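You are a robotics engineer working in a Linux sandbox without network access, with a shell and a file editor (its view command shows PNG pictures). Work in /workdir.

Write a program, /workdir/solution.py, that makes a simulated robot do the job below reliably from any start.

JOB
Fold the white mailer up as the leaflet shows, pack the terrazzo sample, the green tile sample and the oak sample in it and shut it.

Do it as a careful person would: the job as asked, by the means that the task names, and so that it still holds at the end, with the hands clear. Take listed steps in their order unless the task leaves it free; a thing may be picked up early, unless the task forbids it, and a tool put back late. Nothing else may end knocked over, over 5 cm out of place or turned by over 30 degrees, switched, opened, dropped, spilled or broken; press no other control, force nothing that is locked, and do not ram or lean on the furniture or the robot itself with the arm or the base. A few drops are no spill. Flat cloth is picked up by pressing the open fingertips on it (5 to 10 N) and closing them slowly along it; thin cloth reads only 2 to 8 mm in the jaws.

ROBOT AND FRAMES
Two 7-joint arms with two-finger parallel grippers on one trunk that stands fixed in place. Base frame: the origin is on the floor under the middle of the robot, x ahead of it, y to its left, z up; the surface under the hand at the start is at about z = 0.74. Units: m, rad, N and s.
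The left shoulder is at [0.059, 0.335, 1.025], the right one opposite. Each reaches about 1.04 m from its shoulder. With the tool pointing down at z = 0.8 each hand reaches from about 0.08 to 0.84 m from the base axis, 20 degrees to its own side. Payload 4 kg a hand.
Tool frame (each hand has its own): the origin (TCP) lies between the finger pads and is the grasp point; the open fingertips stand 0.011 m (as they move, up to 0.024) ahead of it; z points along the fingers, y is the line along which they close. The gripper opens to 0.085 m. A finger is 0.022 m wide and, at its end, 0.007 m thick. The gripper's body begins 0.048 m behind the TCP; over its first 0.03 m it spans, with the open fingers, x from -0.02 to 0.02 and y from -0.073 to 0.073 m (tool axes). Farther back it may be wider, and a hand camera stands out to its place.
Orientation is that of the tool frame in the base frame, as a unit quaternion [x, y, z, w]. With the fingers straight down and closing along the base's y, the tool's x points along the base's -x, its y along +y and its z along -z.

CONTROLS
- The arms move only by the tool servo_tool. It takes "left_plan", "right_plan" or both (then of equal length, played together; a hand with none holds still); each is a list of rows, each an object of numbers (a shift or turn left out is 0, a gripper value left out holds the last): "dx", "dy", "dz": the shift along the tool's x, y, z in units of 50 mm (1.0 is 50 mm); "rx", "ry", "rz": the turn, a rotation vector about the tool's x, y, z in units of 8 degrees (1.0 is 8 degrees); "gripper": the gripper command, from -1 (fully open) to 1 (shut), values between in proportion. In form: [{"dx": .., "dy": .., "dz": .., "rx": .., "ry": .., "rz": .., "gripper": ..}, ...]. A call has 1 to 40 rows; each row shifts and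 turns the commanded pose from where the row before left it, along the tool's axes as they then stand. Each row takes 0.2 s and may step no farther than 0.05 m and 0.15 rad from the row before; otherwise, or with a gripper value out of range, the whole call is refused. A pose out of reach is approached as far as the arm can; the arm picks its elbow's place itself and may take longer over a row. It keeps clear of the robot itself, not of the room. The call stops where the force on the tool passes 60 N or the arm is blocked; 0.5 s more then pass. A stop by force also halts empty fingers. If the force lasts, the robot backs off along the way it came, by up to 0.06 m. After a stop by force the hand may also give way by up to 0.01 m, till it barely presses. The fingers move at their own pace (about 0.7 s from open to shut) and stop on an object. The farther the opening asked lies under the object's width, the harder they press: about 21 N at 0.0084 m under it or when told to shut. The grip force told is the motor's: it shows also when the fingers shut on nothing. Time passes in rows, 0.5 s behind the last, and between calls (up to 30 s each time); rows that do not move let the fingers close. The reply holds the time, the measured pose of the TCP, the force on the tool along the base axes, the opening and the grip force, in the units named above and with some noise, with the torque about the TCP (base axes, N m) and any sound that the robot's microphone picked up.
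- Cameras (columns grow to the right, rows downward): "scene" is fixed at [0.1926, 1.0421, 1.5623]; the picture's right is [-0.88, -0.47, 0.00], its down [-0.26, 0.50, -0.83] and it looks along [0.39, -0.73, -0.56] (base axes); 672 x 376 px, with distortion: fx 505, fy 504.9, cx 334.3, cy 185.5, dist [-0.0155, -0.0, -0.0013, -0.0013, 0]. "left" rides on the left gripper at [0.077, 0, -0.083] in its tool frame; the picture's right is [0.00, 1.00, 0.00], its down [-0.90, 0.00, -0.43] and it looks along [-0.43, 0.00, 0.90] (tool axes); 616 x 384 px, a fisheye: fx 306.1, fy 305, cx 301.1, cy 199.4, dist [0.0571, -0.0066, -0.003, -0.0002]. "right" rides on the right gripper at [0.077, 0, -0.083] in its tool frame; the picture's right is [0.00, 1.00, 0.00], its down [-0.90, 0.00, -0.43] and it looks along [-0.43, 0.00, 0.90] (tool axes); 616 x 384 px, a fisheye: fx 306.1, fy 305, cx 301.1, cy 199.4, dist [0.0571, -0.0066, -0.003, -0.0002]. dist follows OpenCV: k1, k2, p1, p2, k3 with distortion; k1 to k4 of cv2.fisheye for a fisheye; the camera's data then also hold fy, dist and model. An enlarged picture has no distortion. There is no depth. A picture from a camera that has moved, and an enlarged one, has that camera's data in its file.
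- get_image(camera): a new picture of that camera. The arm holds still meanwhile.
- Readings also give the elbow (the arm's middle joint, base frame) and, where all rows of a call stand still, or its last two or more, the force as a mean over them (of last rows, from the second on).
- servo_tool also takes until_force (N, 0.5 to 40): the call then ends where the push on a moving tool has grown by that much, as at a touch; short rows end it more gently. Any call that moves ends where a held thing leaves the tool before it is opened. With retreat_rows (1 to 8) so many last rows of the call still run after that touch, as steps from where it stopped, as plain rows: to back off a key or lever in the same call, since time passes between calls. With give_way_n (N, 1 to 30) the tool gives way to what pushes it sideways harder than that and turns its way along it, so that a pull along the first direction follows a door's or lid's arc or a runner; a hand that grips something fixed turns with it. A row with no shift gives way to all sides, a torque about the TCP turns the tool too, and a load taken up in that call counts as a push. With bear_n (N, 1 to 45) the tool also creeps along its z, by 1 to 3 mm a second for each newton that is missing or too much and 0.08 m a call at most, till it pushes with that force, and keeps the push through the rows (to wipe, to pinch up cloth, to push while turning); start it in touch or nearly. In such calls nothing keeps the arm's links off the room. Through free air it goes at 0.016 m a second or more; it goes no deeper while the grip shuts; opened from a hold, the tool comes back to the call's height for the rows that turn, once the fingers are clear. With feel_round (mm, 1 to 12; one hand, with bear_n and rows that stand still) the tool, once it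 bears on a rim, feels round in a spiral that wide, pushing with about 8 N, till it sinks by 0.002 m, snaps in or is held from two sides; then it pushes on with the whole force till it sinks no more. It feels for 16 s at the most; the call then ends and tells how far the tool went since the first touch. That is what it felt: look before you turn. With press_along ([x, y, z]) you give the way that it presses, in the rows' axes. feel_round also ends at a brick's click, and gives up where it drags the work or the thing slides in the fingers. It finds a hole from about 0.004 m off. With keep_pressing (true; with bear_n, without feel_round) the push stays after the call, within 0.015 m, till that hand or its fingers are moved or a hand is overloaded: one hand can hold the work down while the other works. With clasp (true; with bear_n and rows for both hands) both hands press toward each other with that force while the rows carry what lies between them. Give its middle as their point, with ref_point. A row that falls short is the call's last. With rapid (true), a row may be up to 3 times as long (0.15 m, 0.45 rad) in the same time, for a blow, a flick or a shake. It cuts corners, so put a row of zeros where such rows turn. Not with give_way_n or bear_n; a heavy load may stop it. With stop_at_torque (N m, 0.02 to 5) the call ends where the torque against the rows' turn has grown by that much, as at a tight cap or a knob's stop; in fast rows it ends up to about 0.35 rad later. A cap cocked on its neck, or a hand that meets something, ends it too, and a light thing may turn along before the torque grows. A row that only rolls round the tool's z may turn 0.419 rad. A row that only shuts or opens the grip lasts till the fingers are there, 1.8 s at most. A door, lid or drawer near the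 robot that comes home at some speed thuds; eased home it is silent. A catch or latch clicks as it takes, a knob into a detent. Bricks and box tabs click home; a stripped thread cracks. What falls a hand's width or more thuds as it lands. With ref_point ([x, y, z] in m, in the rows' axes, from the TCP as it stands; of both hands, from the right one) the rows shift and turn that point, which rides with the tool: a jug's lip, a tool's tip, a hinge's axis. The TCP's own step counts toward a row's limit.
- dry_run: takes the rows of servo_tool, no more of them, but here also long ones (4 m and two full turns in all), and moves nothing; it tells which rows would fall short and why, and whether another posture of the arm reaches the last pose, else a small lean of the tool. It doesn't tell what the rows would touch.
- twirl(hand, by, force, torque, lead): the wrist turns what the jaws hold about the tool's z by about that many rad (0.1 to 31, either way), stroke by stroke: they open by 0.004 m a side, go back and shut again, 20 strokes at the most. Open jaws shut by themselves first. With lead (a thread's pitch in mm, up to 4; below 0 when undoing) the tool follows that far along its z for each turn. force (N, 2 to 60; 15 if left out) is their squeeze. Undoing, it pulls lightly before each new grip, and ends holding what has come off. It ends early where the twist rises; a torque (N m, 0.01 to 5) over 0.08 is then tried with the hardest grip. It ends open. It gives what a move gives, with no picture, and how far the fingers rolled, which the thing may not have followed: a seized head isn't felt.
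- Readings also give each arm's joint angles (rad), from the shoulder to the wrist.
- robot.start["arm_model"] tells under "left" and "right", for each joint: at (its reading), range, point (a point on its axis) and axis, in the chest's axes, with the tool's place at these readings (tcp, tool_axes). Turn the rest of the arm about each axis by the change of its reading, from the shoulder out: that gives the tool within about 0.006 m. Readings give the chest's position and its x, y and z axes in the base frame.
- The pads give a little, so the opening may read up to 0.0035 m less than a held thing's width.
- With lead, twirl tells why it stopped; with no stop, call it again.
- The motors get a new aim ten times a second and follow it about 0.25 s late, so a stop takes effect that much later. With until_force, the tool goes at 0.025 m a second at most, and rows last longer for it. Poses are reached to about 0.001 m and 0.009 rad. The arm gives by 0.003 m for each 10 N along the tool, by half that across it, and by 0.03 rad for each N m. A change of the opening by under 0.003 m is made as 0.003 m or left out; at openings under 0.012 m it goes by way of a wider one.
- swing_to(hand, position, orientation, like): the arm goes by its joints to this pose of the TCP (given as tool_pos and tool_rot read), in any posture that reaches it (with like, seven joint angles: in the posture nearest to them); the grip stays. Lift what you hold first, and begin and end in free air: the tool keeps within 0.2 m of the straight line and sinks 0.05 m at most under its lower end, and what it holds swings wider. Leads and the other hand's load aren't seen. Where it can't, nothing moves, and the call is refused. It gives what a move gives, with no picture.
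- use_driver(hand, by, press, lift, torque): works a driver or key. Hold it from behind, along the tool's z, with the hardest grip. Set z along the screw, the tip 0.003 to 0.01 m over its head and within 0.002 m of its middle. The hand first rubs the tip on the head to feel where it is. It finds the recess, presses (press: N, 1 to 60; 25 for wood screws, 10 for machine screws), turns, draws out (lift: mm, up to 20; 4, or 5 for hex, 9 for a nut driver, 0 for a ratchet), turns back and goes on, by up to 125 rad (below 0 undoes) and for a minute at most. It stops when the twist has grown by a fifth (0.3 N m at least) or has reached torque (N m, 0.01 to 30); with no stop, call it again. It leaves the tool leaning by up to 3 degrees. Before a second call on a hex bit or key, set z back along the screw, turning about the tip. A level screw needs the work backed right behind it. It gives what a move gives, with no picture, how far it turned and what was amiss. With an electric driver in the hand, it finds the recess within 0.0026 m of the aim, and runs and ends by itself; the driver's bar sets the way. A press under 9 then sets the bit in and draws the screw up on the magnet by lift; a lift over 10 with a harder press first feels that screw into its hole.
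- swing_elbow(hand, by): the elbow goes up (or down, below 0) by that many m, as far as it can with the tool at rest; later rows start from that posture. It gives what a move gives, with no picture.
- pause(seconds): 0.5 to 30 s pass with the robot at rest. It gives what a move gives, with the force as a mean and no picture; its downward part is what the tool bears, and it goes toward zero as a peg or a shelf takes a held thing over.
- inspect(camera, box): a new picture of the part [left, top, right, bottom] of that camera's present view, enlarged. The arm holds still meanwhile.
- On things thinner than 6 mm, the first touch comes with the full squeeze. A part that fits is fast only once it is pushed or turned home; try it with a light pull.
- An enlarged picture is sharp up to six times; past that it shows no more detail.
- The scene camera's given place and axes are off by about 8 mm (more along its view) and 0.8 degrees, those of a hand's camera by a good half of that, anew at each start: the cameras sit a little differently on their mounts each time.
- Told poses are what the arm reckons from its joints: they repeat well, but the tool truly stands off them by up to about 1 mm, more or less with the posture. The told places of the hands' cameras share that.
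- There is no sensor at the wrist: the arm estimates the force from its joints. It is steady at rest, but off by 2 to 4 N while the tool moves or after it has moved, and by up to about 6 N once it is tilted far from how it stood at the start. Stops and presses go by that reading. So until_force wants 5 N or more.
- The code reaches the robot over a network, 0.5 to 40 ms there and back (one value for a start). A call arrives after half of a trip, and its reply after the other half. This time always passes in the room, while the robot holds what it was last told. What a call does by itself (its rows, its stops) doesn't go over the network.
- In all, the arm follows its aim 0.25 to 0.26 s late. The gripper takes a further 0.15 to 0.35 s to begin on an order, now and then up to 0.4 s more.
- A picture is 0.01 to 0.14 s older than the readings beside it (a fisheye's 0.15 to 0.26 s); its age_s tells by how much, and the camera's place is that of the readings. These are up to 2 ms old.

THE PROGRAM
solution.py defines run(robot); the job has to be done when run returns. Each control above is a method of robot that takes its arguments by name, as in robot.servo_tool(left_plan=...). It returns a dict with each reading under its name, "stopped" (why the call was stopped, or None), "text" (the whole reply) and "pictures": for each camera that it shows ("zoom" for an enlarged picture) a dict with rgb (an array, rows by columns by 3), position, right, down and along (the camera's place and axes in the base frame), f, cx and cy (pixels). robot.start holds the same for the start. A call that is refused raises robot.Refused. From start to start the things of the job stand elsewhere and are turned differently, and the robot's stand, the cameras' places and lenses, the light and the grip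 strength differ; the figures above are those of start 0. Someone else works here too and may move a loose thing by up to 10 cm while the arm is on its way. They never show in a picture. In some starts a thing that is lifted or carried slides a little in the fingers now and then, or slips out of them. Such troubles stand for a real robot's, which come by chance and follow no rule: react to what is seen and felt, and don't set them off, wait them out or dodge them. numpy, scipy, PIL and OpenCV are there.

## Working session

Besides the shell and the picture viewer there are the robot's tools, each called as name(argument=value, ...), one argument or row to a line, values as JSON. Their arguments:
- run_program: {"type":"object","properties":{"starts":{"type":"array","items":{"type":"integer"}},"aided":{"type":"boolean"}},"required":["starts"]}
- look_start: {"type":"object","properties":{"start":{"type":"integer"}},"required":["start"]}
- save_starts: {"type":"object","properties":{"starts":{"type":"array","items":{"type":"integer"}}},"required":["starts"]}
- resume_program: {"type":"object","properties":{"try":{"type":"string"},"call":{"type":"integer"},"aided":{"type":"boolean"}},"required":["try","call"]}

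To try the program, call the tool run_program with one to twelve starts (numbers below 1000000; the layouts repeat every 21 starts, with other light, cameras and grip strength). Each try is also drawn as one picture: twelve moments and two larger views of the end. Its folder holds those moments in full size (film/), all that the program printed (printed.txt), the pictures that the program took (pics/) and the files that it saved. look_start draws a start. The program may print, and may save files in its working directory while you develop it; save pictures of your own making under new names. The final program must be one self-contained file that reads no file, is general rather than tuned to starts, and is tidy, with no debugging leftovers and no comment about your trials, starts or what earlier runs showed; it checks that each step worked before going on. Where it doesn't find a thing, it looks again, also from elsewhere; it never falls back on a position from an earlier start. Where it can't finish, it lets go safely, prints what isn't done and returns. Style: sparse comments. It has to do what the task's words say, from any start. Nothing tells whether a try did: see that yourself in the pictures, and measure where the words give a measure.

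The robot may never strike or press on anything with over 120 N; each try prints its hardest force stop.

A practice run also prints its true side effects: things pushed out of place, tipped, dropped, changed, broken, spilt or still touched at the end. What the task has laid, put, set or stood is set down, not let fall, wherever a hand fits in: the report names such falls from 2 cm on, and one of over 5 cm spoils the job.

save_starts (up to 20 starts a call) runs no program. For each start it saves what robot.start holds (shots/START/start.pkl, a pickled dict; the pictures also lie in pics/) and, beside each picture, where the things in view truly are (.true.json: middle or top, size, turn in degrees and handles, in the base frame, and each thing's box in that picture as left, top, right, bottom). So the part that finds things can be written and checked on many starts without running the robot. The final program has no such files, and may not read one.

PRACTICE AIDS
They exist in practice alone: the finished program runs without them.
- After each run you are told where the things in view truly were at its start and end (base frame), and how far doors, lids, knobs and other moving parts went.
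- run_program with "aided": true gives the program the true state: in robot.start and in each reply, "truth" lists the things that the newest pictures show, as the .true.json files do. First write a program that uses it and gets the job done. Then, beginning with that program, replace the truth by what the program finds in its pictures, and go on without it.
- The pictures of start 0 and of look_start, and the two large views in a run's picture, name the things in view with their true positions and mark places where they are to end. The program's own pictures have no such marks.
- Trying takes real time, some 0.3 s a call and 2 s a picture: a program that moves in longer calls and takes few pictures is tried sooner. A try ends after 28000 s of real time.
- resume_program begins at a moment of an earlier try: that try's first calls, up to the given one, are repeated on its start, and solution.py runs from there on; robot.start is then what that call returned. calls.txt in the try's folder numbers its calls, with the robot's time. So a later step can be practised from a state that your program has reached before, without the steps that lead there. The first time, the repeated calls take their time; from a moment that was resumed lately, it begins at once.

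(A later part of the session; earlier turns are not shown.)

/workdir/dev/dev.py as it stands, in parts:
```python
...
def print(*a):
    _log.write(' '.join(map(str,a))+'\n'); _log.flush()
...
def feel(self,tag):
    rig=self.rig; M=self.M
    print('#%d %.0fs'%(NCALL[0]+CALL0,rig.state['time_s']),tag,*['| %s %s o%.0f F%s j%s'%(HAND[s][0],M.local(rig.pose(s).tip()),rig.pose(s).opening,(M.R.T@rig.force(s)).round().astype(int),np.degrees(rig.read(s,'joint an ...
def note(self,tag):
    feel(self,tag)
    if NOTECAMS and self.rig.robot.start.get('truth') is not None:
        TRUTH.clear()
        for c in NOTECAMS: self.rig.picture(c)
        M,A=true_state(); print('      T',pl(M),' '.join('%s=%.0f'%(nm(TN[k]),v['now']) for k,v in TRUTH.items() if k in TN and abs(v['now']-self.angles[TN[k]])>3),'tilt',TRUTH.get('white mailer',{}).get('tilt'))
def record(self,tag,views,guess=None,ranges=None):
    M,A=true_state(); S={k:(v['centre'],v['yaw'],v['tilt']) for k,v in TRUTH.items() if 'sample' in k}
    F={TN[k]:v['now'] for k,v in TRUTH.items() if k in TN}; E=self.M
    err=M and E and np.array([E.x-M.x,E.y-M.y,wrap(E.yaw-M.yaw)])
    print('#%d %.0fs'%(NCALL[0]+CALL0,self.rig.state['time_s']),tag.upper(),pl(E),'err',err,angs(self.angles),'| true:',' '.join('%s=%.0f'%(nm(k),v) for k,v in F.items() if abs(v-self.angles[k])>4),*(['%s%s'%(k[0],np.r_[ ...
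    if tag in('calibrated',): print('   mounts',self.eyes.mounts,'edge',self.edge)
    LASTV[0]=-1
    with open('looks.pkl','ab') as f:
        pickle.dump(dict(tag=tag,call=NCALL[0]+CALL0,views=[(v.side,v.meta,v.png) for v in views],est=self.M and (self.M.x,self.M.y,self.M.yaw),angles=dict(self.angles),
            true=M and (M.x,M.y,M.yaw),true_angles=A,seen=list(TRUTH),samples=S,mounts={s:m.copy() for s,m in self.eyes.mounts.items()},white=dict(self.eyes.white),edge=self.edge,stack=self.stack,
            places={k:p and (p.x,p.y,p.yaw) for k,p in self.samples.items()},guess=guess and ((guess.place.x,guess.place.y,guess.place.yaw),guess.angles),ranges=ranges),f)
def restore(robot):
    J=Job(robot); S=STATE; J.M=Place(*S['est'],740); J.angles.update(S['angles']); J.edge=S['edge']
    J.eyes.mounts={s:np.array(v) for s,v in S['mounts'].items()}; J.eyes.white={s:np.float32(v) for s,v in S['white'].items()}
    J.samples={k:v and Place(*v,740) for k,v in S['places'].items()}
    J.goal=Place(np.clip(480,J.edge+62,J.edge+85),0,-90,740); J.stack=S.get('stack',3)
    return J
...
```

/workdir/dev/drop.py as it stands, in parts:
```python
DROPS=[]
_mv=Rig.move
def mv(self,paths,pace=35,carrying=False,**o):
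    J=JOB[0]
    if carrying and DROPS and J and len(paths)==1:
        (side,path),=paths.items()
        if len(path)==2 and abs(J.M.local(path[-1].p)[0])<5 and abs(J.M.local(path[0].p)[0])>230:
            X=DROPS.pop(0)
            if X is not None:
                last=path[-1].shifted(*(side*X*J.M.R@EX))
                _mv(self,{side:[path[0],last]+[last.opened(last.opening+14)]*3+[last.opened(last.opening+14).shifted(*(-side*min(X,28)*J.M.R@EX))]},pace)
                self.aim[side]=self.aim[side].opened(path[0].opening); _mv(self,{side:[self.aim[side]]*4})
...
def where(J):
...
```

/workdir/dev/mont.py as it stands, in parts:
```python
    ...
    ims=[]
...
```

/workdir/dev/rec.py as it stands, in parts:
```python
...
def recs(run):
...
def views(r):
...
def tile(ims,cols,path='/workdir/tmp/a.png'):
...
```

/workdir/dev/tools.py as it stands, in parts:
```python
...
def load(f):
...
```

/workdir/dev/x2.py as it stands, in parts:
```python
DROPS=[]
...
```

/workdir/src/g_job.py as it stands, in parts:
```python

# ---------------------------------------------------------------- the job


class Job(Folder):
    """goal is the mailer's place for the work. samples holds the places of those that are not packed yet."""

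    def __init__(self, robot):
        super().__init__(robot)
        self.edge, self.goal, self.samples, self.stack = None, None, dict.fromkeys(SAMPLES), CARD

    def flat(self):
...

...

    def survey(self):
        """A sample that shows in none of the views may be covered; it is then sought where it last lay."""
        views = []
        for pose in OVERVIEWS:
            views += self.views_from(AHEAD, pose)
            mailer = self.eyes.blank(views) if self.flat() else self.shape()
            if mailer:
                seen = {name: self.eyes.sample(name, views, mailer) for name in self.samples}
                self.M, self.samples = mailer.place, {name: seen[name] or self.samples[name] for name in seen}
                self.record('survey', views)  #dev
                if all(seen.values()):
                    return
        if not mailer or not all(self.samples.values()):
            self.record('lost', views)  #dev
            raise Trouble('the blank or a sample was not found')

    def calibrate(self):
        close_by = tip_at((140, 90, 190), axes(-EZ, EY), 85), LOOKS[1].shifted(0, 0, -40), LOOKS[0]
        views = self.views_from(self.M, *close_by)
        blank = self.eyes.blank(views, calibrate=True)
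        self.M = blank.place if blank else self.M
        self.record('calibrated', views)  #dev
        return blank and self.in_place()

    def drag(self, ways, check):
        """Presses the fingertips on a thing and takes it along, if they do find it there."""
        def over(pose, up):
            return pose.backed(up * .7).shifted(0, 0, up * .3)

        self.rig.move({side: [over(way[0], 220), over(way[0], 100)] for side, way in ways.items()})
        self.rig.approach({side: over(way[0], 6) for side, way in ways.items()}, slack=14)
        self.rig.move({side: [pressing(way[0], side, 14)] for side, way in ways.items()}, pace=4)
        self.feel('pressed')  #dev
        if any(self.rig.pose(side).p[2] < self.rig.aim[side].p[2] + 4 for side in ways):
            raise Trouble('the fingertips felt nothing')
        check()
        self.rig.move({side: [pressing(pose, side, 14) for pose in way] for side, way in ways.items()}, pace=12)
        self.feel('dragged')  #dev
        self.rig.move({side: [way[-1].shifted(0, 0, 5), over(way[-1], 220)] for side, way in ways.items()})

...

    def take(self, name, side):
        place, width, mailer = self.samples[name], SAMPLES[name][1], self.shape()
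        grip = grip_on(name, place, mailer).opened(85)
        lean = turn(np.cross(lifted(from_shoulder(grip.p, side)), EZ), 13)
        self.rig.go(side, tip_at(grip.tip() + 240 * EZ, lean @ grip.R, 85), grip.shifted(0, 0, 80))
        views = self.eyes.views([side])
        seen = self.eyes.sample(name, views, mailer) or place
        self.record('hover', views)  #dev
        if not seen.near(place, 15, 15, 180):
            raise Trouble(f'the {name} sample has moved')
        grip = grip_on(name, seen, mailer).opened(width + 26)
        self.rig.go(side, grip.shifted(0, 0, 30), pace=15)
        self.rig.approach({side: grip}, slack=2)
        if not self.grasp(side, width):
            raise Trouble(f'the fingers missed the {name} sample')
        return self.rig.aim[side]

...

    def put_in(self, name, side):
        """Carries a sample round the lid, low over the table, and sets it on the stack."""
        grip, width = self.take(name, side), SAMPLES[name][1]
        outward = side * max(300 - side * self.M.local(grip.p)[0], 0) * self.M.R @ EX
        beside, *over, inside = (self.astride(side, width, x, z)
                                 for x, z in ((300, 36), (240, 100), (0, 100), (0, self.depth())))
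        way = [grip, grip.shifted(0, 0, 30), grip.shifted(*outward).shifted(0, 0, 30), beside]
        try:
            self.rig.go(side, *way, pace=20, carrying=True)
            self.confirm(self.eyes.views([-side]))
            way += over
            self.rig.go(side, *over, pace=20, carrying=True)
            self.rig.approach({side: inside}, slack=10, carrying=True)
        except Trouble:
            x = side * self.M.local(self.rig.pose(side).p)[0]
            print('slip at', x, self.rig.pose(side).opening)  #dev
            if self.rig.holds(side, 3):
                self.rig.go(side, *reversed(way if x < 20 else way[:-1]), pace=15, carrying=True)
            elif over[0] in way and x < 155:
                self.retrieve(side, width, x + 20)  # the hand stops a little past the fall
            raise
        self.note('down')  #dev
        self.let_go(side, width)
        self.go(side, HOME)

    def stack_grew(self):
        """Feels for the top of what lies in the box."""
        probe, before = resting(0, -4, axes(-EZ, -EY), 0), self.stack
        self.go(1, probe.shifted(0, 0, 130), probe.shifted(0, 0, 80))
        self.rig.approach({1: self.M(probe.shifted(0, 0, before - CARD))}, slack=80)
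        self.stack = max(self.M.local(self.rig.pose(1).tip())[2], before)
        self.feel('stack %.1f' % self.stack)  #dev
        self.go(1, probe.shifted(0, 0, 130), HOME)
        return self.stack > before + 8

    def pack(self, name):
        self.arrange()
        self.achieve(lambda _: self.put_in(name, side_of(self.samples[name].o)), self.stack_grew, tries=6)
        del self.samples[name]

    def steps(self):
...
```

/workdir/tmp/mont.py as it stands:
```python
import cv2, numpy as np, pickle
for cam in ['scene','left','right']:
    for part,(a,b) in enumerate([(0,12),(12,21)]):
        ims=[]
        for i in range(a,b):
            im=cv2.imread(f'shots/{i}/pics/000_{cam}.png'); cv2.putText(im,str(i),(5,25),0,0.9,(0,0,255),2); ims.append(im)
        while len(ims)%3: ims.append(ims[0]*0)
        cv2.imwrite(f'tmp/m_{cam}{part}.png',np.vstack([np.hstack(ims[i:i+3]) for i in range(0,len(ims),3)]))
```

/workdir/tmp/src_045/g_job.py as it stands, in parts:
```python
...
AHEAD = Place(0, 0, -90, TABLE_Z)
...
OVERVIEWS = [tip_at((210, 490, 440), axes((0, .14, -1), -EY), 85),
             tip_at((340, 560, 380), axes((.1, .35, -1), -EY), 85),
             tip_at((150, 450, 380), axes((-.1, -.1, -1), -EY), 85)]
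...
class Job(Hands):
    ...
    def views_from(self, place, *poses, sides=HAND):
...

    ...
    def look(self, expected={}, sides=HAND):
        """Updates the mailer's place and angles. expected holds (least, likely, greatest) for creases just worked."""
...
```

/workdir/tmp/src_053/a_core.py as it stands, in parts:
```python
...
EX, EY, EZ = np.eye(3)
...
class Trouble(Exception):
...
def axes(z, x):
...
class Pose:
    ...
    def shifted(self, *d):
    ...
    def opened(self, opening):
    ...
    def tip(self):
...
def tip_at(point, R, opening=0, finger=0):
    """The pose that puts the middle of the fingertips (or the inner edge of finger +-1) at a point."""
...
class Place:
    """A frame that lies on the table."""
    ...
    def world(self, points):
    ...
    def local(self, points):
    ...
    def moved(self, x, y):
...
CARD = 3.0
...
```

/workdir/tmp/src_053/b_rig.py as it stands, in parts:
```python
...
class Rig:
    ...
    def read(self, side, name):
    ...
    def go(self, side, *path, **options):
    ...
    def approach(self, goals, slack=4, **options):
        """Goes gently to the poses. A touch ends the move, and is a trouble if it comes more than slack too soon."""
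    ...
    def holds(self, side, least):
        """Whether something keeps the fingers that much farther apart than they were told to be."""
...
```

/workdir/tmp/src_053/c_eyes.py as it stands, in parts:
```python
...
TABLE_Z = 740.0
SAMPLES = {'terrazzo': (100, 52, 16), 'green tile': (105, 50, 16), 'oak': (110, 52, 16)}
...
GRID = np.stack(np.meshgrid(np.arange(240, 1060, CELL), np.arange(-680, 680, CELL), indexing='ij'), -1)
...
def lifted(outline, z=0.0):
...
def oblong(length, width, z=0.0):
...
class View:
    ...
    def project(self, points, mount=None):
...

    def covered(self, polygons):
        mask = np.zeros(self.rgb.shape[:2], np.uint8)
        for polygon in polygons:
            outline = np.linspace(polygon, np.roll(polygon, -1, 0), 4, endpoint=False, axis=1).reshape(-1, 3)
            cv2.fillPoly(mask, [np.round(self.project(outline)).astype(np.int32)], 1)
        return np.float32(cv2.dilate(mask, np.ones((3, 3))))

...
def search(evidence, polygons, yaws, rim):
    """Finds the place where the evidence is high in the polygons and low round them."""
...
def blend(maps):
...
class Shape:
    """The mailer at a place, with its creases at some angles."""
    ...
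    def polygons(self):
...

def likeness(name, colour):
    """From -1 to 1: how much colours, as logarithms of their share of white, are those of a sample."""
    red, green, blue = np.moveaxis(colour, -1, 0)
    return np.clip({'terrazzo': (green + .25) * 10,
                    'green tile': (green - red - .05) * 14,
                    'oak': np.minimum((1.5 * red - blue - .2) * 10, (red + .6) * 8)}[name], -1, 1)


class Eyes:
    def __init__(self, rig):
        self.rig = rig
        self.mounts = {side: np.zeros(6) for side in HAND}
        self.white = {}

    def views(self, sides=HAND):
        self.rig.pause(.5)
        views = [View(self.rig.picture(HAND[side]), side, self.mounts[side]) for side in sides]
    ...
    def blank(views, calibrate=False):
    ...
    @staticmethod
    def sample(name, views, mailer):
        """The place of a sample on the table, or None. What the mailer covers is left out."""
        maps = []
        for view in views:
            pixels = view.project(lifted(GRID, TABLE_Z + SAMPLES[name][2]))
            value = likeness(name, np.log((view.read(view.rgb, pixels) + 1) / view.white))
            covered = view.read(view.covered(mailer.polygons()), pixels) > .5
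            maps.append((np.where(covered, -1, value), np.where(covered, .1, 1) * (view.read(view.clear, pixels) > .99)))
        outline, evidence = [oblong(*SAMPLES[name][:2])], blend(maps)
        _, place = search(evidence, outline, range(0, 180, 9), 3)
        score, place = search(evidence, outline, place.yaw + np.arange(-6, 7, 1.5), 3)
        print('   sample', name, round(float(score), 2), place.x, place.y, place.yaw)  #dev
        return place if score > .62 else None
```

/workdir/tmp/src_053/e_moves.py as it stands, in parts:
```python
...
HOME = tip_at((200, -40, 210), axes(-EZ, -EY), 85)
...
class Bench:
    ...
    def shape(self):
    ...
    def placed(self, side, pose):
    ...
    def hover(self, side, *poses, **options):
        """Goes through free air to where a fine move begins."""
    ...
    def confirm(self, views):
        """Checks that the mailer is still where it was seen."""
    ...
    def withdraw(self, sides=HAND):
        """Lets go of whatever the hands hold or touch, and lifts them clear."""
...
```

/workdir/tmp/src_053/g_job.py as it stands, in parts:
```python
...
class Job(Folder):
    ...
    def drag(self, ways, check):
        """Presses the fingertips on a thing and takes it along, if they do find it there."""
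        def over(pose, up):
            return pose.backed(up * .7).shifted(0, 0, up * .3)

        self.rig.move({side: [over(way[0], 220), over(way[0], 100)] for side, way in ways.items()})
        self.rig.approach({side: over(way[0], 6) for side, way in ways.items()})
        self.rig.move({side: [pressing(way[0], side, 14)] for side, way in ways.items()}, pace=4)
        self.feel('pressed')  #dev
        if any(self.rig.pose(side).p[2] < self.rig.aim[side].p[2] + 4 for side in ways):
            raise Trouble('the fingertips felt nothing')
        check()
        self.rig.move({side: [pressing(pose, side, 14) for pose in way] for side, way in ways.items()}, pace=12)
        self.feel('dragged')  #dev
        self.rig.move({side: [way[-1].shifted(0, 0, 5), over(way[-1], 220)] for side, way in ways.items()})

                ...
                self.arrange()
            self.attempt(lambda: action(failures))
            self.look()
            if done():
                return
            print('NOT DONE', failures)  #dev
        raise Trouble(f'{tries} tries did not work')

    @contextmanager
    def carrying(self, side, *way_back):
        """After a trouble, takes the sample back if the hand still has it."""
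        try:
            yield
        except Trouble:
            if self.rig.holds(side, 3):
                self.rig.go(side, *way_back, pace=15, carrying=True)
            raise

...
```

resume_program(
  try="055_start29",
  call=357,
  aided=true,
)

```text
start 29: the program ran to its end; ended at 1370 s after 411 calls; force stops 0; side effects: sm brick was dropped, not set down; terrazzo sample was let fall 5 cm into its place; green tile sample was let fall 5 cm into its place; picture: runs/058_start29/film.png
truly, at the start (base frame, m): white mailer middle [0.545, 0.001, 0.741], turned -82.0 degrees; terrazzo sample middle [0.824, -0.17, 0.748], turned 51.0 degrees; white mailer inside top [0.549, 0.001, 0.743], turned -82.0 degrees; green tile sample middle [0.622, -0.301, 0.748], turned 170.0 degrees; oak sample middle [0.793, 0.312, 0.748], turned 171.0 degrees; white mailer left wall top middle [0.521, 0.165, 0.741], turned to -0.0 degrees (shut 90.0, open 0.0); white mailer left outer wall middle [0.526, 0.127, 0.741], turned to -0.0 degrees (shut 90.0, open 0.0); white mailer left inner wall middle [0.516, 0.201, 0.741], turned to -0.0 degrees (shut 90.0, open 0.0); white mailer left front ear middle [0.445, 0.1, 0.741], turned to -0.0 degrees (shut 90.0, open 0.0); white mailer left back ear middle [0.612, 0.124, 0.741], turned to 0.0 degrees (shut 90.0, open 0.0); white mailer front wall middle [0.46, -0.012, 0.741], turned to -0.0 degrees (shut 90.0, open 0.0); white mailer back wall middle [0.63, 0.013, 0.741], turned to -0.0 degrees (shut 90.0, open 0.0); white mailer left lid wing middle [0.697, 0.132, 0.741], turned to 0.0 degrees (shut 90.0, open 0.0); white mailer right front ear middle [0.478, -0.123, 0.741], turned to -0.0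 degrees (shut 90.0, open 0.0); white mailer lid middle [0.714, 0.026, 0.741], turned to -0.0 degrees (shut 90.0, open 0.0); white mailer right outer wall middle [0.564, -0.126, 0.741], turned to -0.0 degrees (shut 90.0, open 0.0)
truly, at the end (base frame, m): white mailer middle [0.512, 0.012, 0.741], turned -88.0 degrees; terrazzo sample middle [0.494, 0.01, 0.751], turned -82.0 degrees; white mailer inside top [0.516, 0.012, 0.743], turned -88.0 degrees; green tile sample middle [0.505, -0.108, 0.791], turned 78.0 degrees; oak sample middle [0.729, 0.315, 0.748], turned 171.0 degrees; white mailer left lid wing middle [0.58, 0.121, 0.856], turned to 0.0 degrees (shut 90.0, open 0.0); white mailer right lid wing middle [0.587, -0.093, 0.856], turned to -1.3 degrees (shut 90.0, open 0.0); white mailer left wall top middle [0.51, 0.102, 0.81], turned to 92.6 degrees (shut 90.0, open 0.0); white mailer right wall top middle [0.515, -0.078, 0.81], turned to 92.2 degrees (shut 90.0, open 0.0); white mailer left outer wall middle [0.51, 0.105, 0.776], turned to 89.6 degrees (shut 90.0, open 0.0); white mailer right outer wall middle [0.515, -0.082, 0.776], turned to 89.6 degrees (shut 90.0, open 0.0); white mailer left inner wall middle [0.51, 0.098, 0.777], turned to 86.8 degrees (shut 90.0, open 0.0); white mailer right inner wall middle [0.515, -0.074, 0.777], turned to 87.2 degrees (shut 90.0, open 0.0); white mailer left back ear middle [0.539, 0.103, 0.775], turned to 89.4 degrees (shut 90.0, open 0.0); white mailer tuck flap middle [0.612, 0.015, 0.932], turned to 0.3 degrees (shut 90.0, open 0.0); white mailer lid middle [0.583, 0.014, 0.857], turned to -20.4 degrees (shut 90.0, open 0.0)
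truly, parts that move: white mailer left wall top turns from 90 (shut) to 0 (open) degrees: -0 at the start, -0 to 94 on the way, 92.6 at the end; white mailer left outer wall turns from 90 (shut) to 0 (open) degrees: -0 at the start, -0 to 90.4 on the way, 89.6 at the end; white mailer left inner wall turns from 90 (shut) to 0 (open) degrees: -0 at the start, -0 to 88.7 on the way, 86.8 at the end; white mailer left front ear turns from 90 (shut) to 0 (open) degrees: -0 at the start, -0 to 90 on the way, 89.4 at the end; white mailer left back ear turns from 90 (shut) to 0 (open) degrees: 0 at the start, 0 to 90 on the way, 89.4 at the end; white mailer front wall turns from 90 (shut) to 0 (open) degrees: -0 at the start, -0 to 90 on the way, 89.3 at the end; white mailer back wall turns from 90 (shut) to 0 (open) degrees: -0 at the start, -0 to 89.4 on the way, 89.1 at the end; white mailer left lid wing turns from 90 (shut) to 0 (open) degrees: 0 at the start, 0 to 0 on the way, 0 at the end
```

```bash
cd /workdir; dev/p | head -80
```

```text
DROPPED at 125
slip at 97.66293562017064 43.7
 WHERE (508.8 8.3 -89.5) t [125.3 1.2 44. ] yaw -179 tilt 52; g [413.5 150.9 8. ] yaw -102 tilt 0; o [-304.9 222.6 8. ] yaw -99 tilt 0;
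#391 811s astride | r [119.4 -4.2 17.9] o85 F[-2 -1 1] | l [-200.2 -40.8 210.4] o85 F[-1 -2 1]
 !! call 394 row 7 (right hand): the held thing left the tool []
Backing off: a move was cut short (stopped in row 7 (right hand): the held thing left the tool).
#413 848s stack 3.7 | r [-0.1 -3.3 3.7] o0 F[-2 -2 2] | l [-200.7 -40.1 209.6] o85 F[-1 -1 -1]
NOT DONE 0
DROPPED at 80
slip at 51.186245004485066 43.3
 WHERE (522.3 40.1 -91.3) t [0.4 -16.3 11. ] yaw 7 tilt 180; g [440.8 150.7 8. ] yaw -101 tilt 0; o [-279.5 200.5 8. ] yaw -98 tilt 0;
#448 907s astride | r [53.1 -3.2 32.9] o66 F[-1 -1 8] | l [-201.5 -40.4 210.4] o85 F[0 -1 0]
grip 43.7 0.5
#454 920s astride | r [120.1 -4. 16.8] o84 F[-1 -1 0] | l [-201.5 -40.2 210.3] o85 F[0 -2 0]
grip 43.7 0.0
 WHERE (527.6 38.8 -87.8) t [0.2 -16.6 11. ] yaw 7 tilt 180; g [447.6 118.6 8. ] yaw -104 tilt 0; o [-268.4 211.7 8. ] yaw -101 tilt 0;
Backing off: dropped.
 !! call 480 row 16 (right hand): touch
#480 959s stack 19.1 | r [-0.8 -4.3 19.1] o0 F[-1 -2 2] | l [-200.3 -40. 209.9] o85 F[0 -2 1]
 WHERE (527.7 38.7 -87.9) t [0. -16.7 11. ] yaw 7 tilt 180; g [447.4 118.7 8. ] yaw -104 tilt 0; o [-268.6 211.5 8. ] yaw -101 tilt 0;
#491 974s pressed | r [88.9 -15.7 72. ] o0 F[2 -3 13] | l [-86.7 -16. 71.8] o0 F[-2 -1 14]
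 find 0.44236612 61.207264 0.44236612 61.207264 1.8238054021885888
#495 979s dragged | r [124.4 -43.5 70.2] o0 F[-2 -1 7] | l [-53.7 -35.4 71.3] o0 F[-3 1 12]
DROPPED at 102
slip at 74.45146327487792 41.099999999999994
 WHERE (508.3 8.3 -89.5) t [0.2 -17.3 11. ] yaw 7 tilt 180; g [119.3 -5.3 52. ] yaw 160 tilt 68; o [-304.9 223.1 8. ] yaw -99 tilt 0;
#539 1042s astride | r [53.9 -2.9 33.1] o64 F[0 -3 8] | l [-199.9 -40.4 209.1] o85 F[-1 -2 1]
grip 41.4 1.1
 !! call 545 row 18 (right hand): touch
#545 1055s astride | r [117.7 -2.6 42.1] o82 F[-1 -2 1] | l [-199.9 -40.3 209.1] o85 F[-1 -2 1]
grip 62.5 23.2
 !! call 549 row 2 (right hand): the held thing left the tool []
 WHERE (512.4 11.8 -88.4) t [1.3 -18.4 11. ] yaw 6 tilt 180; g [119.6 -10.7 51. ] yaw 166 tilt 64; o [-297.2 224.8 8. ] yaw -101 tilt 0;
Backing off: dropped.
#572 1094s stack 19.9 | r [-1.3 -3.8 19.9] o0 F[-2 -2 1] | l [-199.7 -39.8 208.9] o85 F[1 -2 3]
NOT DONE 0
grip 41.099999999999994 0.1
Backing off: the fingers missed the green tile sample.
#611 1149s stack 19.9 | r [0.1 -3.6 19.8] o0 F[-1 -1 0] | l [-200.7 -40.8 210.1] o85 F[1 -1 0]
NOT DONE 1
grip 41.099999999999994 0.0
Backing off: the fingers missed the green tile sample.
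#650 1204s stack 20.0 | r [-0.1 -5.1 20. ] o0 F[-1 0 1] | l [-199.7 -39.1 210.1] o85 F[1 -2 0]
NOT DONE 2
grip 40.7 0.1
Backing off: the fingers missed the green tile sample.
#689 1260s stack 20.3 | r [-0.4 -4.2 20.3] o0 F[0 0 0] | l [-200.8 -39. 209.7] o85 F[1 -1 2]
NOT DONE 3
grip 40.7 0.0
Backing off: the fingers missed the green tile sample.
#728 1315s stack 20.6 | r [0.1 -3.4 20.6] o0 F[-1 0 1] | l [-201.1 -40.6 210.1] o85 F[1 -1 0]
NOT DONE 4
grip 41.099999999999994 0.0
Backing off: the fingers missed the green tile sample.
#767 1368s stack 20.9 | r [0.1 -3.6 20.9] o0 F[-1 0 1] | l [-199.3 -39.6 209.6] o85 F[1 -1 0]
NOT DONE 5
Traceback (most recent call last):
 File "solution.py", line 1610, in run
 try: main(robot)
 ~~~~^^^^^^^
 File "solution.py", line 1641, in main
 for name in SAMPLES: J.pack(name); where(J)
 ~~~~~~^^^^^^
 File "solution.py", line 1484, in pack
 self.achieve(lambda _: self.put_in(name, side_of(self.samples[name].o)), self.stack_grew, tries=6)
 ~~~~~~~~~~~~^^^^^^^^^^^^^^^^^^^^^^^^^^^^^^^^^^^^^^^^^^^^^^^^^^^^^^^^^^^^^^^^^^^^^^^^^^^^^^^^^^^^^^
 File "solution.py", line 1392, in achieve
 raise Trouble(f'{tries} tries did not work')
<run_path>.Trouble: 6 tries did not work
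```

```bash
cd /workdir && ls runs/058_start29/pics | grep png | tr '\n' ' ' | cut -c1-1800; python3 - <<'E'
import pickle
f=open('/workdir/runs/058_start29/looks.pkl','rb'); R=[]
try:
    while True: R.append(pickle.load(f))
except EOFError: pass
print([(r['tag'][:6],r['call']) for r in R][:30])
E
```

```text
406_left.png 409_right.png 410_left.png 414_right.png 420_left.png 423_scene.png 424_left.png 425_right.png 432_right.png 433_left.png 436_right.png 437_left.png 441_scene.png 454_right.png 455_left.png 458_right.png 459_left.png 466_right.png 467_left.png 472_right.png 478_left.png 481_scene.png 482_left.png 483_right.png 490_right.png 491_left.png 494_right.png 495_left.png 499_scene.png 505_scene.png 509_scene.png 510_left.png 511_right.png 522_right.png 523_left.png 526_right.png 527_left.png 532_scene.png 533_left.png 534_right.png 537_right.png 538_left.png 543_right.png 544_left.png 549_right.png 550_left.png 553_right.png 554_left.png 558_right.png 559_left.png 563_right.png 569_left.png 573_scene.png 574_left.png 575_right.png 582_right.png 583_left.png 586_right.png 587_left.png 591_scene.png 597_scene.png 602_scene.png 603_left.png 604_right.png 615_right.png 616_left.png 619_right.png 620_left.png 627_right.png 628_left.png 631_right.png 632_left.png 635_right.png 636_left.png 640_right.png 655_right.png 656_left.png 659_right.png 660_left.png 667_right.png 668_left.png 671_right.png 672_left.png 675_right.png 676_left.png 680_right.png 695_right.png 696_left.png 699_right.png 700_left.png 707_right.png 708_left.png 711_right.png 712_left.png 715_right.png 716_left.png 720_right.png 735_right.png 736_left.png 739_right.png 740_left.png 747_right.png 748_left.png 751_right.png 752_left.png 755_right.png 756_left.png 760_right.png 774_right.png 775_left.png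 778_right.png 779_left.png 787_right.png 788_left.png 791_right.png 792_left.png 795_right.png 796_left.png 800_right.png 814_right.png 815_left.png 818_right.png 819_left.png 
[('survey', 361), ('hover', 365), ('confir', 371), ('look 0', 388), ('look 0', 410), ('survey', 418), ('hover', 422), ('confir', 428), ('look 0', 445), ('look 0', 477), ('survey', 488), ('confir', 494), ('look 0', 504), ('survey', 509), ('hover', 513), ('confir', 519), ('look 0', 536), ('look 0', 569), ('survey', 577), ('survey', 581), ('survey', 585), ('hover', 589), ('look 0', 608), ('survey', 616), ('survey', 620), ('survey', 624), ('hover', 628), ('look 0', 647), ('survey', 655), ('survey', 659)]
```

```bash
cd /workdir && python3 dev/mont.py 2 616 runs/058_start29/pics/{582_right,583_left,586_right,587_left}.png
```

```text
(no output)
```

View /workdir/tmp/a.png

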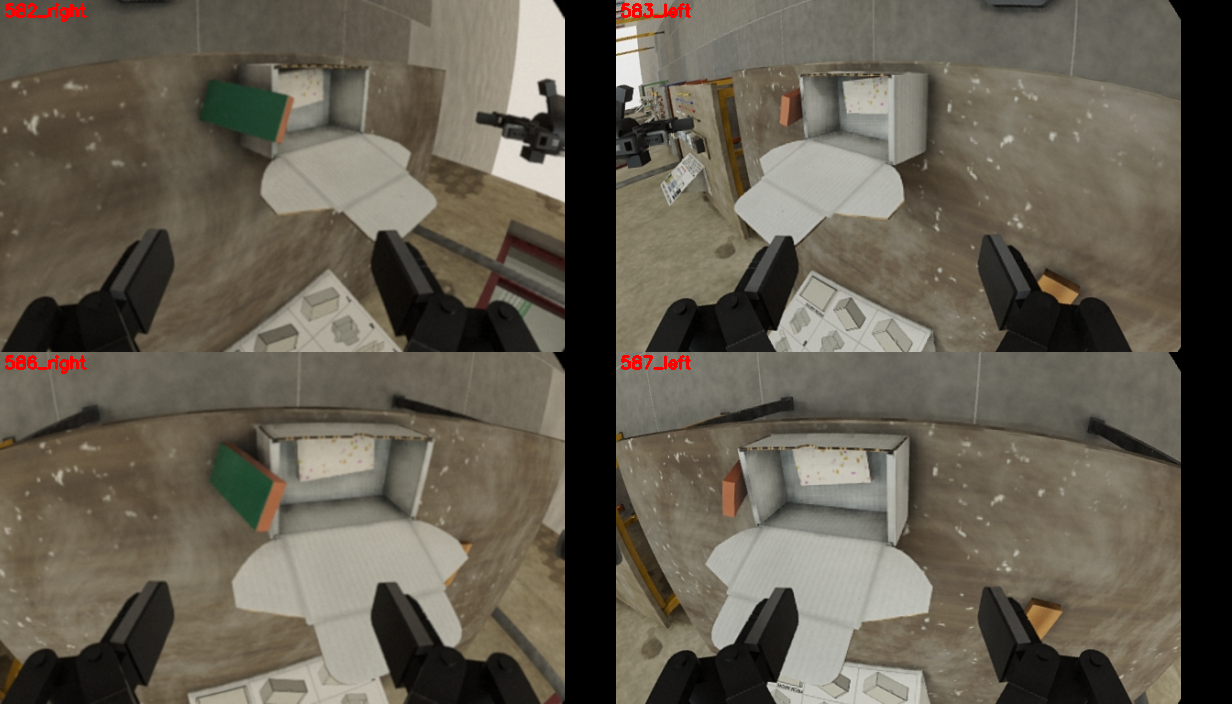

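```bash
cd /workdir && cat dev/rec.py | head -40; python3 - <<'E'
import cv2,numpy as np,pickle
f=open('/workdir/runs/058_start29/looks.pkl','rb'); r=pickle.load(f); W=r['white']; print(W)
def c(fn,x,y,side,tag):
    im=cv2.imread('runs/058_start29/pics/'+fn+'.png')[...,::-1].astype(float)
    k=616/565; x=int((x%616)*k); y=int((y%352)*k)
    v=np.log((np.median(im[y-2:y+3,x-2:x+3].reshape(-1,3),0)+1)/W[side]); print(tag,v.round(2),'r-g %.2f g-b %.2f r-b %.2f'%(v[0]-v[1],v[1]-v[2],v[0]-v[2]))
c('586_right',272,505,1,'terracotta end'); c('587_left',729,495,-1,'terracotta under'); c('587_left',738,490,-1,'terracotta end'); c('583_left',787,108,-1,'terracotta under')
c('587_left',1042,615,-1,'oak'); c('583_left',1062,290,-1,'oak'); c('586_right',330,455,1,'terrazzo'); c('587_left',830,468,-1,'terrazzo'); c('586_right',390,470,1,'card base'); c('586_right',340,490,1,'card base'); c('586_right',350,515,1,'card back'); c('587_left',770,480,-1,'card side'); c('586_right',120,480,1,'table'); c('586_right',240,485,1,'green')
E
```

```text
from chk import *
import json,time
def recs(run):
    f=open(glob.glob('/workdir/runs/%s*/looks.pkl'%run)[0],'rb'); o=[]
    while True:
        try: o.append(pickle.load(f))
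        except EOFError: return o
def views(r):
    V=[]
    for side,meta,png in r['views']:
        v=View(dict(meta,rgb=cv2.imdecode(png,1)),side,r['mounts'][side].copy()); v.balance(r['white'][side]); V.append(v)
    return V
TN={'front wall':'front','back wall':'back','lid':'lid','tuck flap':'tuck'}
for s,h in HAND.items():
    for a,b in (('front ear','front ear'),('back ear','back ear'),('lid wing','wing'),('outer wall','outer'),('wall top','top'),('inner wall','inner')): TN[h+' '+a]=(b,s)
def fresh(r): return {TN[k]:r['true_angles'][TN[k]] for k in r['seen'] if k in TN}
def nm(n): return n if isinstance(n,str) else {'front ear':'fe','back ear':'be'}.get(n[0],n[0][:1])+'RL'[n[1]<0]
def tile(ims,cols,path='/workdir/tmp/a.png'):
    while len(ims)%cols: ims.append(ims[0]*0)
    cv2.imwrite(path,np.vstack([np.hstack(ims[i:i+cols]) for i in range(0,len(ims),cols)])[...,::-1])
def overlay(v,sh,zoom=2):
    im=cv2.resize(np.uint8(v.rgb),None,fx=zoom,fy=zoom,interpolation=cv2.INTER_CUBIC); w,px,st=sh.edges(v)
    if len(w):
        d=steps_across(v,px,st,1.5)[1].max(1)
        for p,k in zip(px,d): cv2.circle(im,tuple(np.round((p+.5)*zoom-.5).astype(int)),1,(0,255,0) if k>.15 else (255,0,0),-1)
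    return im
def angs(A): return ' '.join('%s=%.0f'%(nm(k),v) for k,v in A.items() if abs(v)>=2.5)
{1: array([219.421, 215.752, 201.281], dtype=float32), -1: array([190.965, 193.   , 186.855], dtype=float32)}
terracotta end [-0.29 -0.76 -1.12] r-g 0.47 g-b 0.36 r-b 0.82
terracotta under [-0.13 -0.59 -0.94] r-g 0.46 g-b 0.35 r-b 0.81
terracotta end [-0.86 -1.27 -1.57] r-g 0.42 g-b 0.29 r-b 0.71
terracotta under [-0.08 -0.47 -0.76] r-g 0.39 g-b 0.30 r-b 0.68
oak [-0.27 -0.62 -1.2 ] r-g 0.35 g-b 0.59 r-b 0.94
oak [-0.29 -0.62 -1.17] r-g 0.33 g-b 0.55 r-b 0.88
terrazzo [-0.15 -0.18 -0.21] r-g 0.02 g-b 0.04 r-b 0.06
terrazzo [ 0.03  0.01 -0.02] r-g 0.02 g-b 0.03 r-b 0.05
card base [-1.06 -1.06 -1.13] r-g -0.00 g-b 0.07 r-b 0.07
card base [-0.4  -0.39 -0.4 ] r-g -0.01 g-b 0.01 r-b -0.00
card back [-0.49 -0.49 -0.53] r-g -0.00 g-b 0.03 r-b 0.03
card side [-0.33 -0.35 -0.39] r-g 0.02 g-b 0.04 r-b 0.05
table [-0.93 -1.08 -1.28] r-g 0.16 g-b 0.20 r-b 0.35
green [-1.86 -1.11 -1.45] r-g -0.75 g-b 0.34 r-b -0.41
```

```bash
cd /workdir; dev/b >/dev/null; cat > dev/t1.py <<'E'
from rec import *
import os
ims=[]
G=np.stack(np.meshgrid(np.arange(-84,85,1.5),np.arange(48,-49,-1.5)),-1)
for d in sorted(glob.glob('/workdir/runs/05[345]_*')):
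    R=recs(os.path.basename(d))
    r=[r for r in R if r['tag'].startswith('look') and len(r['places'])==2][0] if 0 else [r for r in R if r['tag'].startswith('look') and len(r['places'])==3][-1]
    V=views(r); M=Place(*r['est'],740); v=V[2]
    rgb=v.read(v.rgb,v.project(M.world(lifted(G,19)))); col=np.log((rgb+1)/v.white)
    ch=col-col.mean(-1,keepdims=True)
    tex=cv2.blur(np.abs(ch-cv2.blur(ch,(9,9))).sum(-1).astype(np.float32),(7,7))
    ims+= [np.uint8(rgb), np.uint8(np.dstack([127+127*likeness('terrazzo',col)]*3)), np.uint8(np.dstack([np.clip(tex*4000,0,255)]*3))]
tile(ims,9)
E
cd dev && python3 t1.py
```

```text
(no output)
```

View /workdir/tmp/a.png

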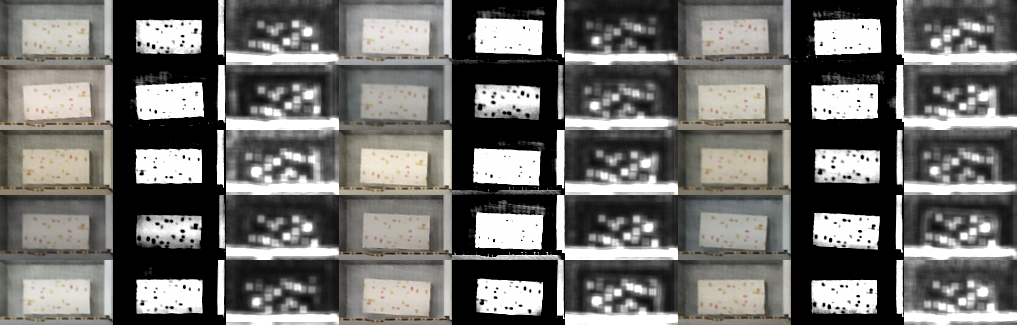

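```bash
cd /workdir && cp tmp/src_053/g_job.py src/g_job.py && python3 - <<'E'
p='src/g_job.py'; s=open(p).read()
old=s[s.index("    def survey(self):"):s.index("    def calibrate(self):")]
new='''    def survey(self):
        """A sample that shows in none of the views may be covered; it is then sought where it last lay."""
        views = []
        for pose in OVERVIEWS:
            views += self.views_from(AHEAD, pose)
            mailer = self.eyes.blank(views) if self.flat() else self.shape()
            if mailer:
                seen = {name: self.eyes.sample(name, views, mailer) for name in self.samples}
                self.M, self.samples = mailer.place, {name: seen[name] or self.samples[name] for name in seen}
                self.record('survey', views)  #dev
                if all(seen.values()):
                    return
        if not mailer or not all(self.samples.values()):
            self.record('lost', views)  #dev
            raise Trouble('the blank or a sample was not found')

'''
s=s.replace(old,new)
s=s.replace("self.rig.approach({side: over(way[0], 6) for side, way in ways.items()})","self.rig.approach({side: over(way[0], 6) for side, way in ways.items()}, slack=14)")
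s=s.replace("self.edge, self.goal, self.samples, self.stack = None, None, dict.fromkeys(SAMPLES), CARD","self.edge, self.goal, self.samples = None, None, dict.fromkeys(SAMPLES)")
a=s.index("    @contextmanager\n    def carrying"); b=s.index("    def take(")
s=s[:a]+'''    def stack(self):
        return CARD + sum(size[2] for name, size in SAMPLES.items() if name not in self.samples)

'''+s[b:]
a=s.index("    def put_in("); b=s.index("    def pack(")
s=s[:a]+'''    def put_in(self, name, side):
        """Carries a sample round the lid, low over the table, and sets it on the stack."""
        grip, width, low = self.take(name, side), SAMPLES[name][1], max(25, self.stack() + 7)

        def at(x, z, opening=width - 9):
            return self.placed(side, tip_at((x, -4, z), axes(-EZ, -EX), width).opened(opening))

        outward = side * max(300 - side * self.M.local(grip.p)[0], 0) * self.M.R @ EX
        way = [grip, grip.shifted(0, 0, 30), grip.shifted(*outward).shifted(0, 0, 30), at(300, 36)]
        try:
            self.rig.go(side, *way, pace=20, carrying=True)
            self.confirm(self.eyes.views([-side]))
            way += at(220, 90), at(0, 90)
            self.rig.go(side, *way[-2:], pace=20, carrying=True)
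            self.rig.approach({side: at(0, low)}, slack=10, carrying=True)
        except Trouble:
            x = side * self.M.local(self.rig.pose(side).p)[0]
            print('slip at', x, self.rig.pose(side).opening)  #dev
            if self.rig.holds(side, 3):
                self.rig.go(side, *reversed(way if x < 20 else way[:-1]), pace=15, carrying=True)
            elif x < 150:
                self.lay_flat(name, side)
            raise
        self.note('down')  #dev
        self.rig.go(side, *[self.rig.aim[side].opened(width + 7)] * 4)
        self.rig.go(side, at(0, low + 25, width + 7), at(0, 125, width + 7), pace=10)
        self.go(side, HOME)

    def lay_flat(self, name, side):
        """A sample that fell at the box is slid to the middle of it, or the box is drawn from under it."""
        top = self.stack() + SAMPLES[name][2]
        self.withdraw([side])
        for _ in range(4):
            self.look()
            view, = self.views_from(self.M, tip_at((0, 20, 240), PROBE.R, 85), sides=[1])
            middle = self.eyes.in_box(name, view, self.M, top)
            self.record('inbox %s' % middle, [view])  #dev
            if middle is None or (abs(middle - (0, -3)) < (15, 7)).all():
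                break
            start = PROBE.shifted(*np.clip(middle, (-45, -25), (45, 25)), top)
            self.hover(1, start.shifted(0, 0, 150 - top), start.shifted(0, 0, 90 - top))
            self.rig.approach({1: self.M(start)}, slack=70)
            self.note('touch')  #dev
            self.rig.go(1, self.rig.aim[1].shifted(*self.M.R @ lifted((0, -3) - middle)), pace=2, bear_n=10)
            self.note('slid')  #dev
            self.withdraw([1])
        if not self.stack_grew():
            self.go(-side, *[tip_at((x, -4, z), axes(-EZ, -EX)) for x, z in ((55, 160), (55, 58))])
            self.go(-side, *[tip_at((x, -4, z), axes(-EZ, -EX)) for x, z in ((165, 58), (150, 58), (150, 160))], pace=8)
            self.M = self.M.moved(-side * 90, 0)

    def stack_grew(self):
        """Feels for the top of what lies in the box."""
        self.go(1, PROBE.shifted(0, -4, 130), PROBE.shifted(0, -4, 80))
        self.rig.approach({1: self.M(PROBE.shifted(0, -4, self.stack()))}, slack=80)
        top = self.M.local(self.rig.pose(1).tip())[2]
        self.feel('stack %.1f' % top)  #dev
        self.go(1, PROBE.shifted(0, -4, 130), HOME)
        return top > self.stack() + 8

'''+s[b:]
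s=s.replace('''# ---------------------------------------------------------------- the job

''','''# ---------------------------------------------------------------- the job

PROBE = tip_at((0, 0, 0), axes(-EZ, -EY))

''')
open(p,'w').write(s)

p='src/c_eyes.py'; s=open(p).read()
old=s[s.index("def likeness("):s.index("class Eyes:")]
new='''def likeness(name, colour):
    """From -1 to 1 for each face of a sample: how much colours, as logarithms of their share of white, are its."""
    red, green, blue = np.moveaxis(colour, -1, 0)
    pink = (red - 2 * green + blue + .04) * 14
    return np.clip({'terrazzo': [(green + .25) * 10],
                    'green tile': [(green - red - .05) * 14, np.minimum((red - blue - .55) * 8, pink)],
                    'oak': [np.min([(1.5 * red - blue - .2) * 10, (red + .6) * 8, -pink], 0)]}[name], -1, 1)


'''
s=s.replace(old,new)
old=s[s.index("        maps = []\n        for view in views:\n            pixels = view.project(lifted(GRID, TABLE_Z + SAMPLES"):]
new='''        maps = []
        for view in views:
            pixels = view.project(lifted(GRID, TABLE_Z + SAMPLES[name][2]))
            covered = view.read(view.covered(mailer.polygons()), pixels) > .5
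            maps.append((np.where(covered, -1, likeness(name, view.colour(pixels))),
                         np.where(covered, .1, 1) * (view.read(view.clear, pixels) > .99)))
        outline = [oblong(*SAMPLES[name][:2])]
        for evidence in blend(maps):
            _, place = search(evidence, outline, range(0, 180, 9), 3)
            score, place = search(evidence, outline, place.yaw + np.arange(-6, 7, 1.5), 3)
            print('   sample', name, round(float(score), 2), place.x, place.y, place.yaw)  #dev
            if score > .62:
                return place

    @staticmethod
    def in_box(name, view, mailer, height):
        """X and Y of the middle of a sample in the box, or None."""
        cells = np.stack(np.meshgrid(np.arange(-80, 81, 2), np.arange(-46, 47, 2)), -1)
        for face in likeness(name, view.colour(view.project(mailer.world(lifted(cells, height))))):
            inside = cv2.medianBlur(np.uint8(face > 0), 7) > 0
            if inside.mean() > .12:
                return cells[inside].mean(0)
'''
s=s.replace(old,new)
s=s.replace('''    def covered(self, polygons):''','''    def colour(self, pixels):
        return np.log((self.read(self.rgb, pixels) + 1) / self.white)

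    def covered(self, polygons):''')
open(p,'w').write(s)
p='dev/dev.py'; s=open(p).read()
s=s.replace("stack=self.stack,","").replace("; J.stack=S.get('stack',3)","")
open(p,'w').write(s)
p='dev/drop.py'; s=open(p).read()
s=s.replace(">230",">200")
open(p,'w').write(s)
E
dev/b; cat > dev/t2.py <<'E'
from rec import *
import os,sys
out={n:[] for n in SAMPLES}
for d in sorted(glob.glob('/workdir/runs/05[345]_*')):
    R=recs(os.path.basename(d)); S=[r for r in R if r['tag'] in('survey','hover')]
    for r in (S[0],S[-2],S[-1]):
        V=views(r); mailer=Shape(Place(*r['est'],740),r['angles'])
        for name in ['oak']:
            maps=[]
            for view in V:
                px=view.project(lifted(GRID,756)); cov=view.read(view.covered(mailer.polygons()),px)>.5
                L=np.concatenate([likeness('oak',view.colour(px)),likeness('green tile',view.colour(px))[1:]])
                maps.append((np.where(cov,-1,L),np.where(cov,.1,1)*(view.read(view.clear,px)>.99)))
            print('%.2f/%.2f'%tuple(search(e,[oblong(110,52)],range(0,180,9),3)[0] for e in blend(maps)),end=' ')
    print(d[-12:])
E
cd dev && python3 t2.py
```

```text
0.83/0.25 0.81/0.25 0.59/0.29 s/053_start5
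0.90/0.24 0.87/0.24 0.44/0.29 s/053_start6
0.88/0.25 0.78/0.25 0.54/0.28 s/053_start7
0.87/0.25 0.87/0.24 0.88/0.26 /054_start21
0.90/0.24 0.89/0.24 0.75/0.30 /054_start22
0.68/0.25 0.62/0.25 0.43/0.30 /054_start23
0.89/0.24 0.85/0.24 0.85/0.26 /054_start24
0.90/0.24 0.87/0.24 0.93/0.27 /054_start25
0.90/0.25 0.86/0.25 0.63/0.27 /055_start29
0.88/0.24 0.72/0.25 0.56/0.37 /055_start30
0.71/0.23 0.67/0.24 0.66/0.28 /055_start31
0.92/0.24 0.92/0.25 0.69/0.29 /055_start32
0.92/0.25 0.87/0.24 0.63/0.27 /055_start33
0.92/0.25 0.87/0.24 0.41/0.32 /055_start34
0.88/0.25 0.83/0.25 0.53/0.38 /055_start35
```

```bash
cd /workdir && cat > dev/t2.py <<'E'
from rec import *
import os,sys
for d in sorted(glob.glob('/workdir/runs/05[345]_*')):
    R=recs(os.path.basename(d)); S=[r for r in R if r['tag'] in('survey','hover')]
    for r in (S[0],S[-1]):
        c,yaw,_=r['samples']['oak sample']; P=Place(c[0]*1000,c[1]*1000,yaw,740)
        cells=P.world(lifted(np.stack(np.meshgrid(np.arange(-45,46,3),np.arange(-18,19,3)),-1),16))
        for v in views(r):
            if v.side==-1:
                col=v.colour(v.project(cells)).reshape(-1,3); k=col@(1,-2,1)
                print(r['tag'],np.median(col,0).round(2),np.percentile(k,[10,50,90]).round(2),end=' | ')
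    print()
E
cd dev && python3 t2.py
```

```text
survey [-0.4 -0.8 -1.2] [-0.2 -0.1 -0.1] | hover [-0.5 -0.7 -1. ] [-0.1 -0.1  0. ] | 
survey [-0.2 -0.5 -0.9] [-0.2 -0.2 -0.1] | hover [-0.4 -0.6 -0.9] [-0.1 -0.   0. ] | 
survey [-0.4 -0.7 -1.3] [-0.2 -0.2 -0.1] | hover [-0.6 -1.  -1.5] [-0.1 -0.1 -0.1] | 
survey [-0.3 -0.6 -1.1] [-0.2 -0.2 -0.1] | hover [-0.4 -0.8 -1.3] [-0.2 -0.2 -0.1] | 
survey [-0.4 -0.7 -1.3] [-0.3 -0.2 -0.2] | hover [-0.5 -0.8 -1.3] [-0.2 -0.1 -0.1] | 
survey [-0.  -0.3 -0.9] [-0.4 -0.3 -0.2] | hover [ 0.  -0.2 -0.6] [-0.2 -0.1 -0.1] | 
survey [-0.2 -0.5 -1.1] [-0.3 -0.3 -0.2] | hover [-0.2 -0.5 -0.9] [-0.2 -0.1 -0.1] | 
survey [-0.2 -0.5 -1. ] [-0.2 -0.2 -0.2] | hover [-0.2 -0.5 -0.9] [-0.2 -0.2 -0.1] | 
survey [-0.3 -0.6 -1.2] [-0.3 -0.2 -0.2] | hover [-0.3 -0.5 -0.8] [-0.1 -0.1 -0. ] | 
survey [-0.4 -0.8 -1.2] [-0.2 -0.1 -0.1] | hover [-0.5 -0.8 -1.2] [-0.1 -0.  -0. ] | 
survey [-0.2 -0.5 -0.9] [-0.1 -0.1 -0.1] | hover [-0.3 -0.5 -0.9] [-0.1 -0.1 -0. ] | 
survey [-0.3 -0.7 -1.2] [-0.2 -0.2 -0.2] | hover [-0.4 -0.7 -1.1] [-0.1 -0.1 -0. ] | 
survey [-0.3 -0.5 -1. ] [-0.2 -0.2 -0.2] | hover [-0.3 -0.6 -0.9] [-0.1 -0.1 -0. ] | 
survey [-0.3 -0.6 -1.1] [-0.2 -0.2 -0.1] | hover [-0.5 -0.7 -1. ] [-0.1 -0.   0. ] | 
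survey [-0.4 -0.8 -1.3] [-0.2 -0.2 -0.2] | hover [-0.5 -0.8 -1.2] [-0.1 -0.   0. ] | 
```

```bash
cd /workdir && python3 - <<'E'
p='src/c_eyes.py'; s=open(p).read()
s=s.replace('''    pink = (red - 2 * green + blue + .04) * 14
''','''    clay = np.minimum((red - blue - .45) * 8, (red - 2 * green + blue - .02) * 20)
''').replace("np.minimum((red - blue - .55) * 8, pink)]","clay]").replace("[np.min([(1.5 * red - blue - .2) * 10, (red + .6) * 8, -pink], 0)]","[np.minimum((1.5 * red - blue - .2) * 10, (red + .6) * 8)]")
s=s.replace('''    def sample(name, views, mailer):
        """The place of a sample on the table, or None. What the mailer covers is left out."""''','''    def sample(name, views, others):
        """The place of a sample on the table, or None. What the polygons of other things cover is left out."""''').replace("view.covered(mailer.polygons())","view.covered(others)")
open(p,'w').write(s)
p='src/g_job.py'; s=open(p).read()
old=s[s.index("            if mailer:\n                seen"):s.index("        if not mailer or not all")]
s=s.replace(old,'''            if not mailer:
                continue
            self.M, found = mailer.place, []
            for name, size in SAMPLES.items():
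                place = name in self.samples and self.eyes.sample(name, views, mailer.polygons() + found)
                if place:
                    self.samples[name] = place
                    found.append(place.world(oblong(*size)))
            self.record('survey', views)  #dev
            if len(found) == len(self.samples):
                return
''').replace("self.eyes.sample(name, views, mailer) or place","self.eyes.sample(name, views, mailer.polygons()) or place")
open(p,'w').write(s)
E
mk(){ cat dev/drop.py > dev/x2.py; cat >> dev/x2.py; }
mk <<'E'
_ret=Job.lay_flat
def ret(self,*a):
    where(self); _ret(self,*a); where(self)
Job.lay_flat=ret
def main(robot):
    J=restore(robot); JOB[0]=J
    DROPS.extend([125,62,102,75,112,45])
    for name in SAMPLES: J.pack(name); where(J)
E
dev/b x2.py 357 055_start29
```

```text
(no output)
```

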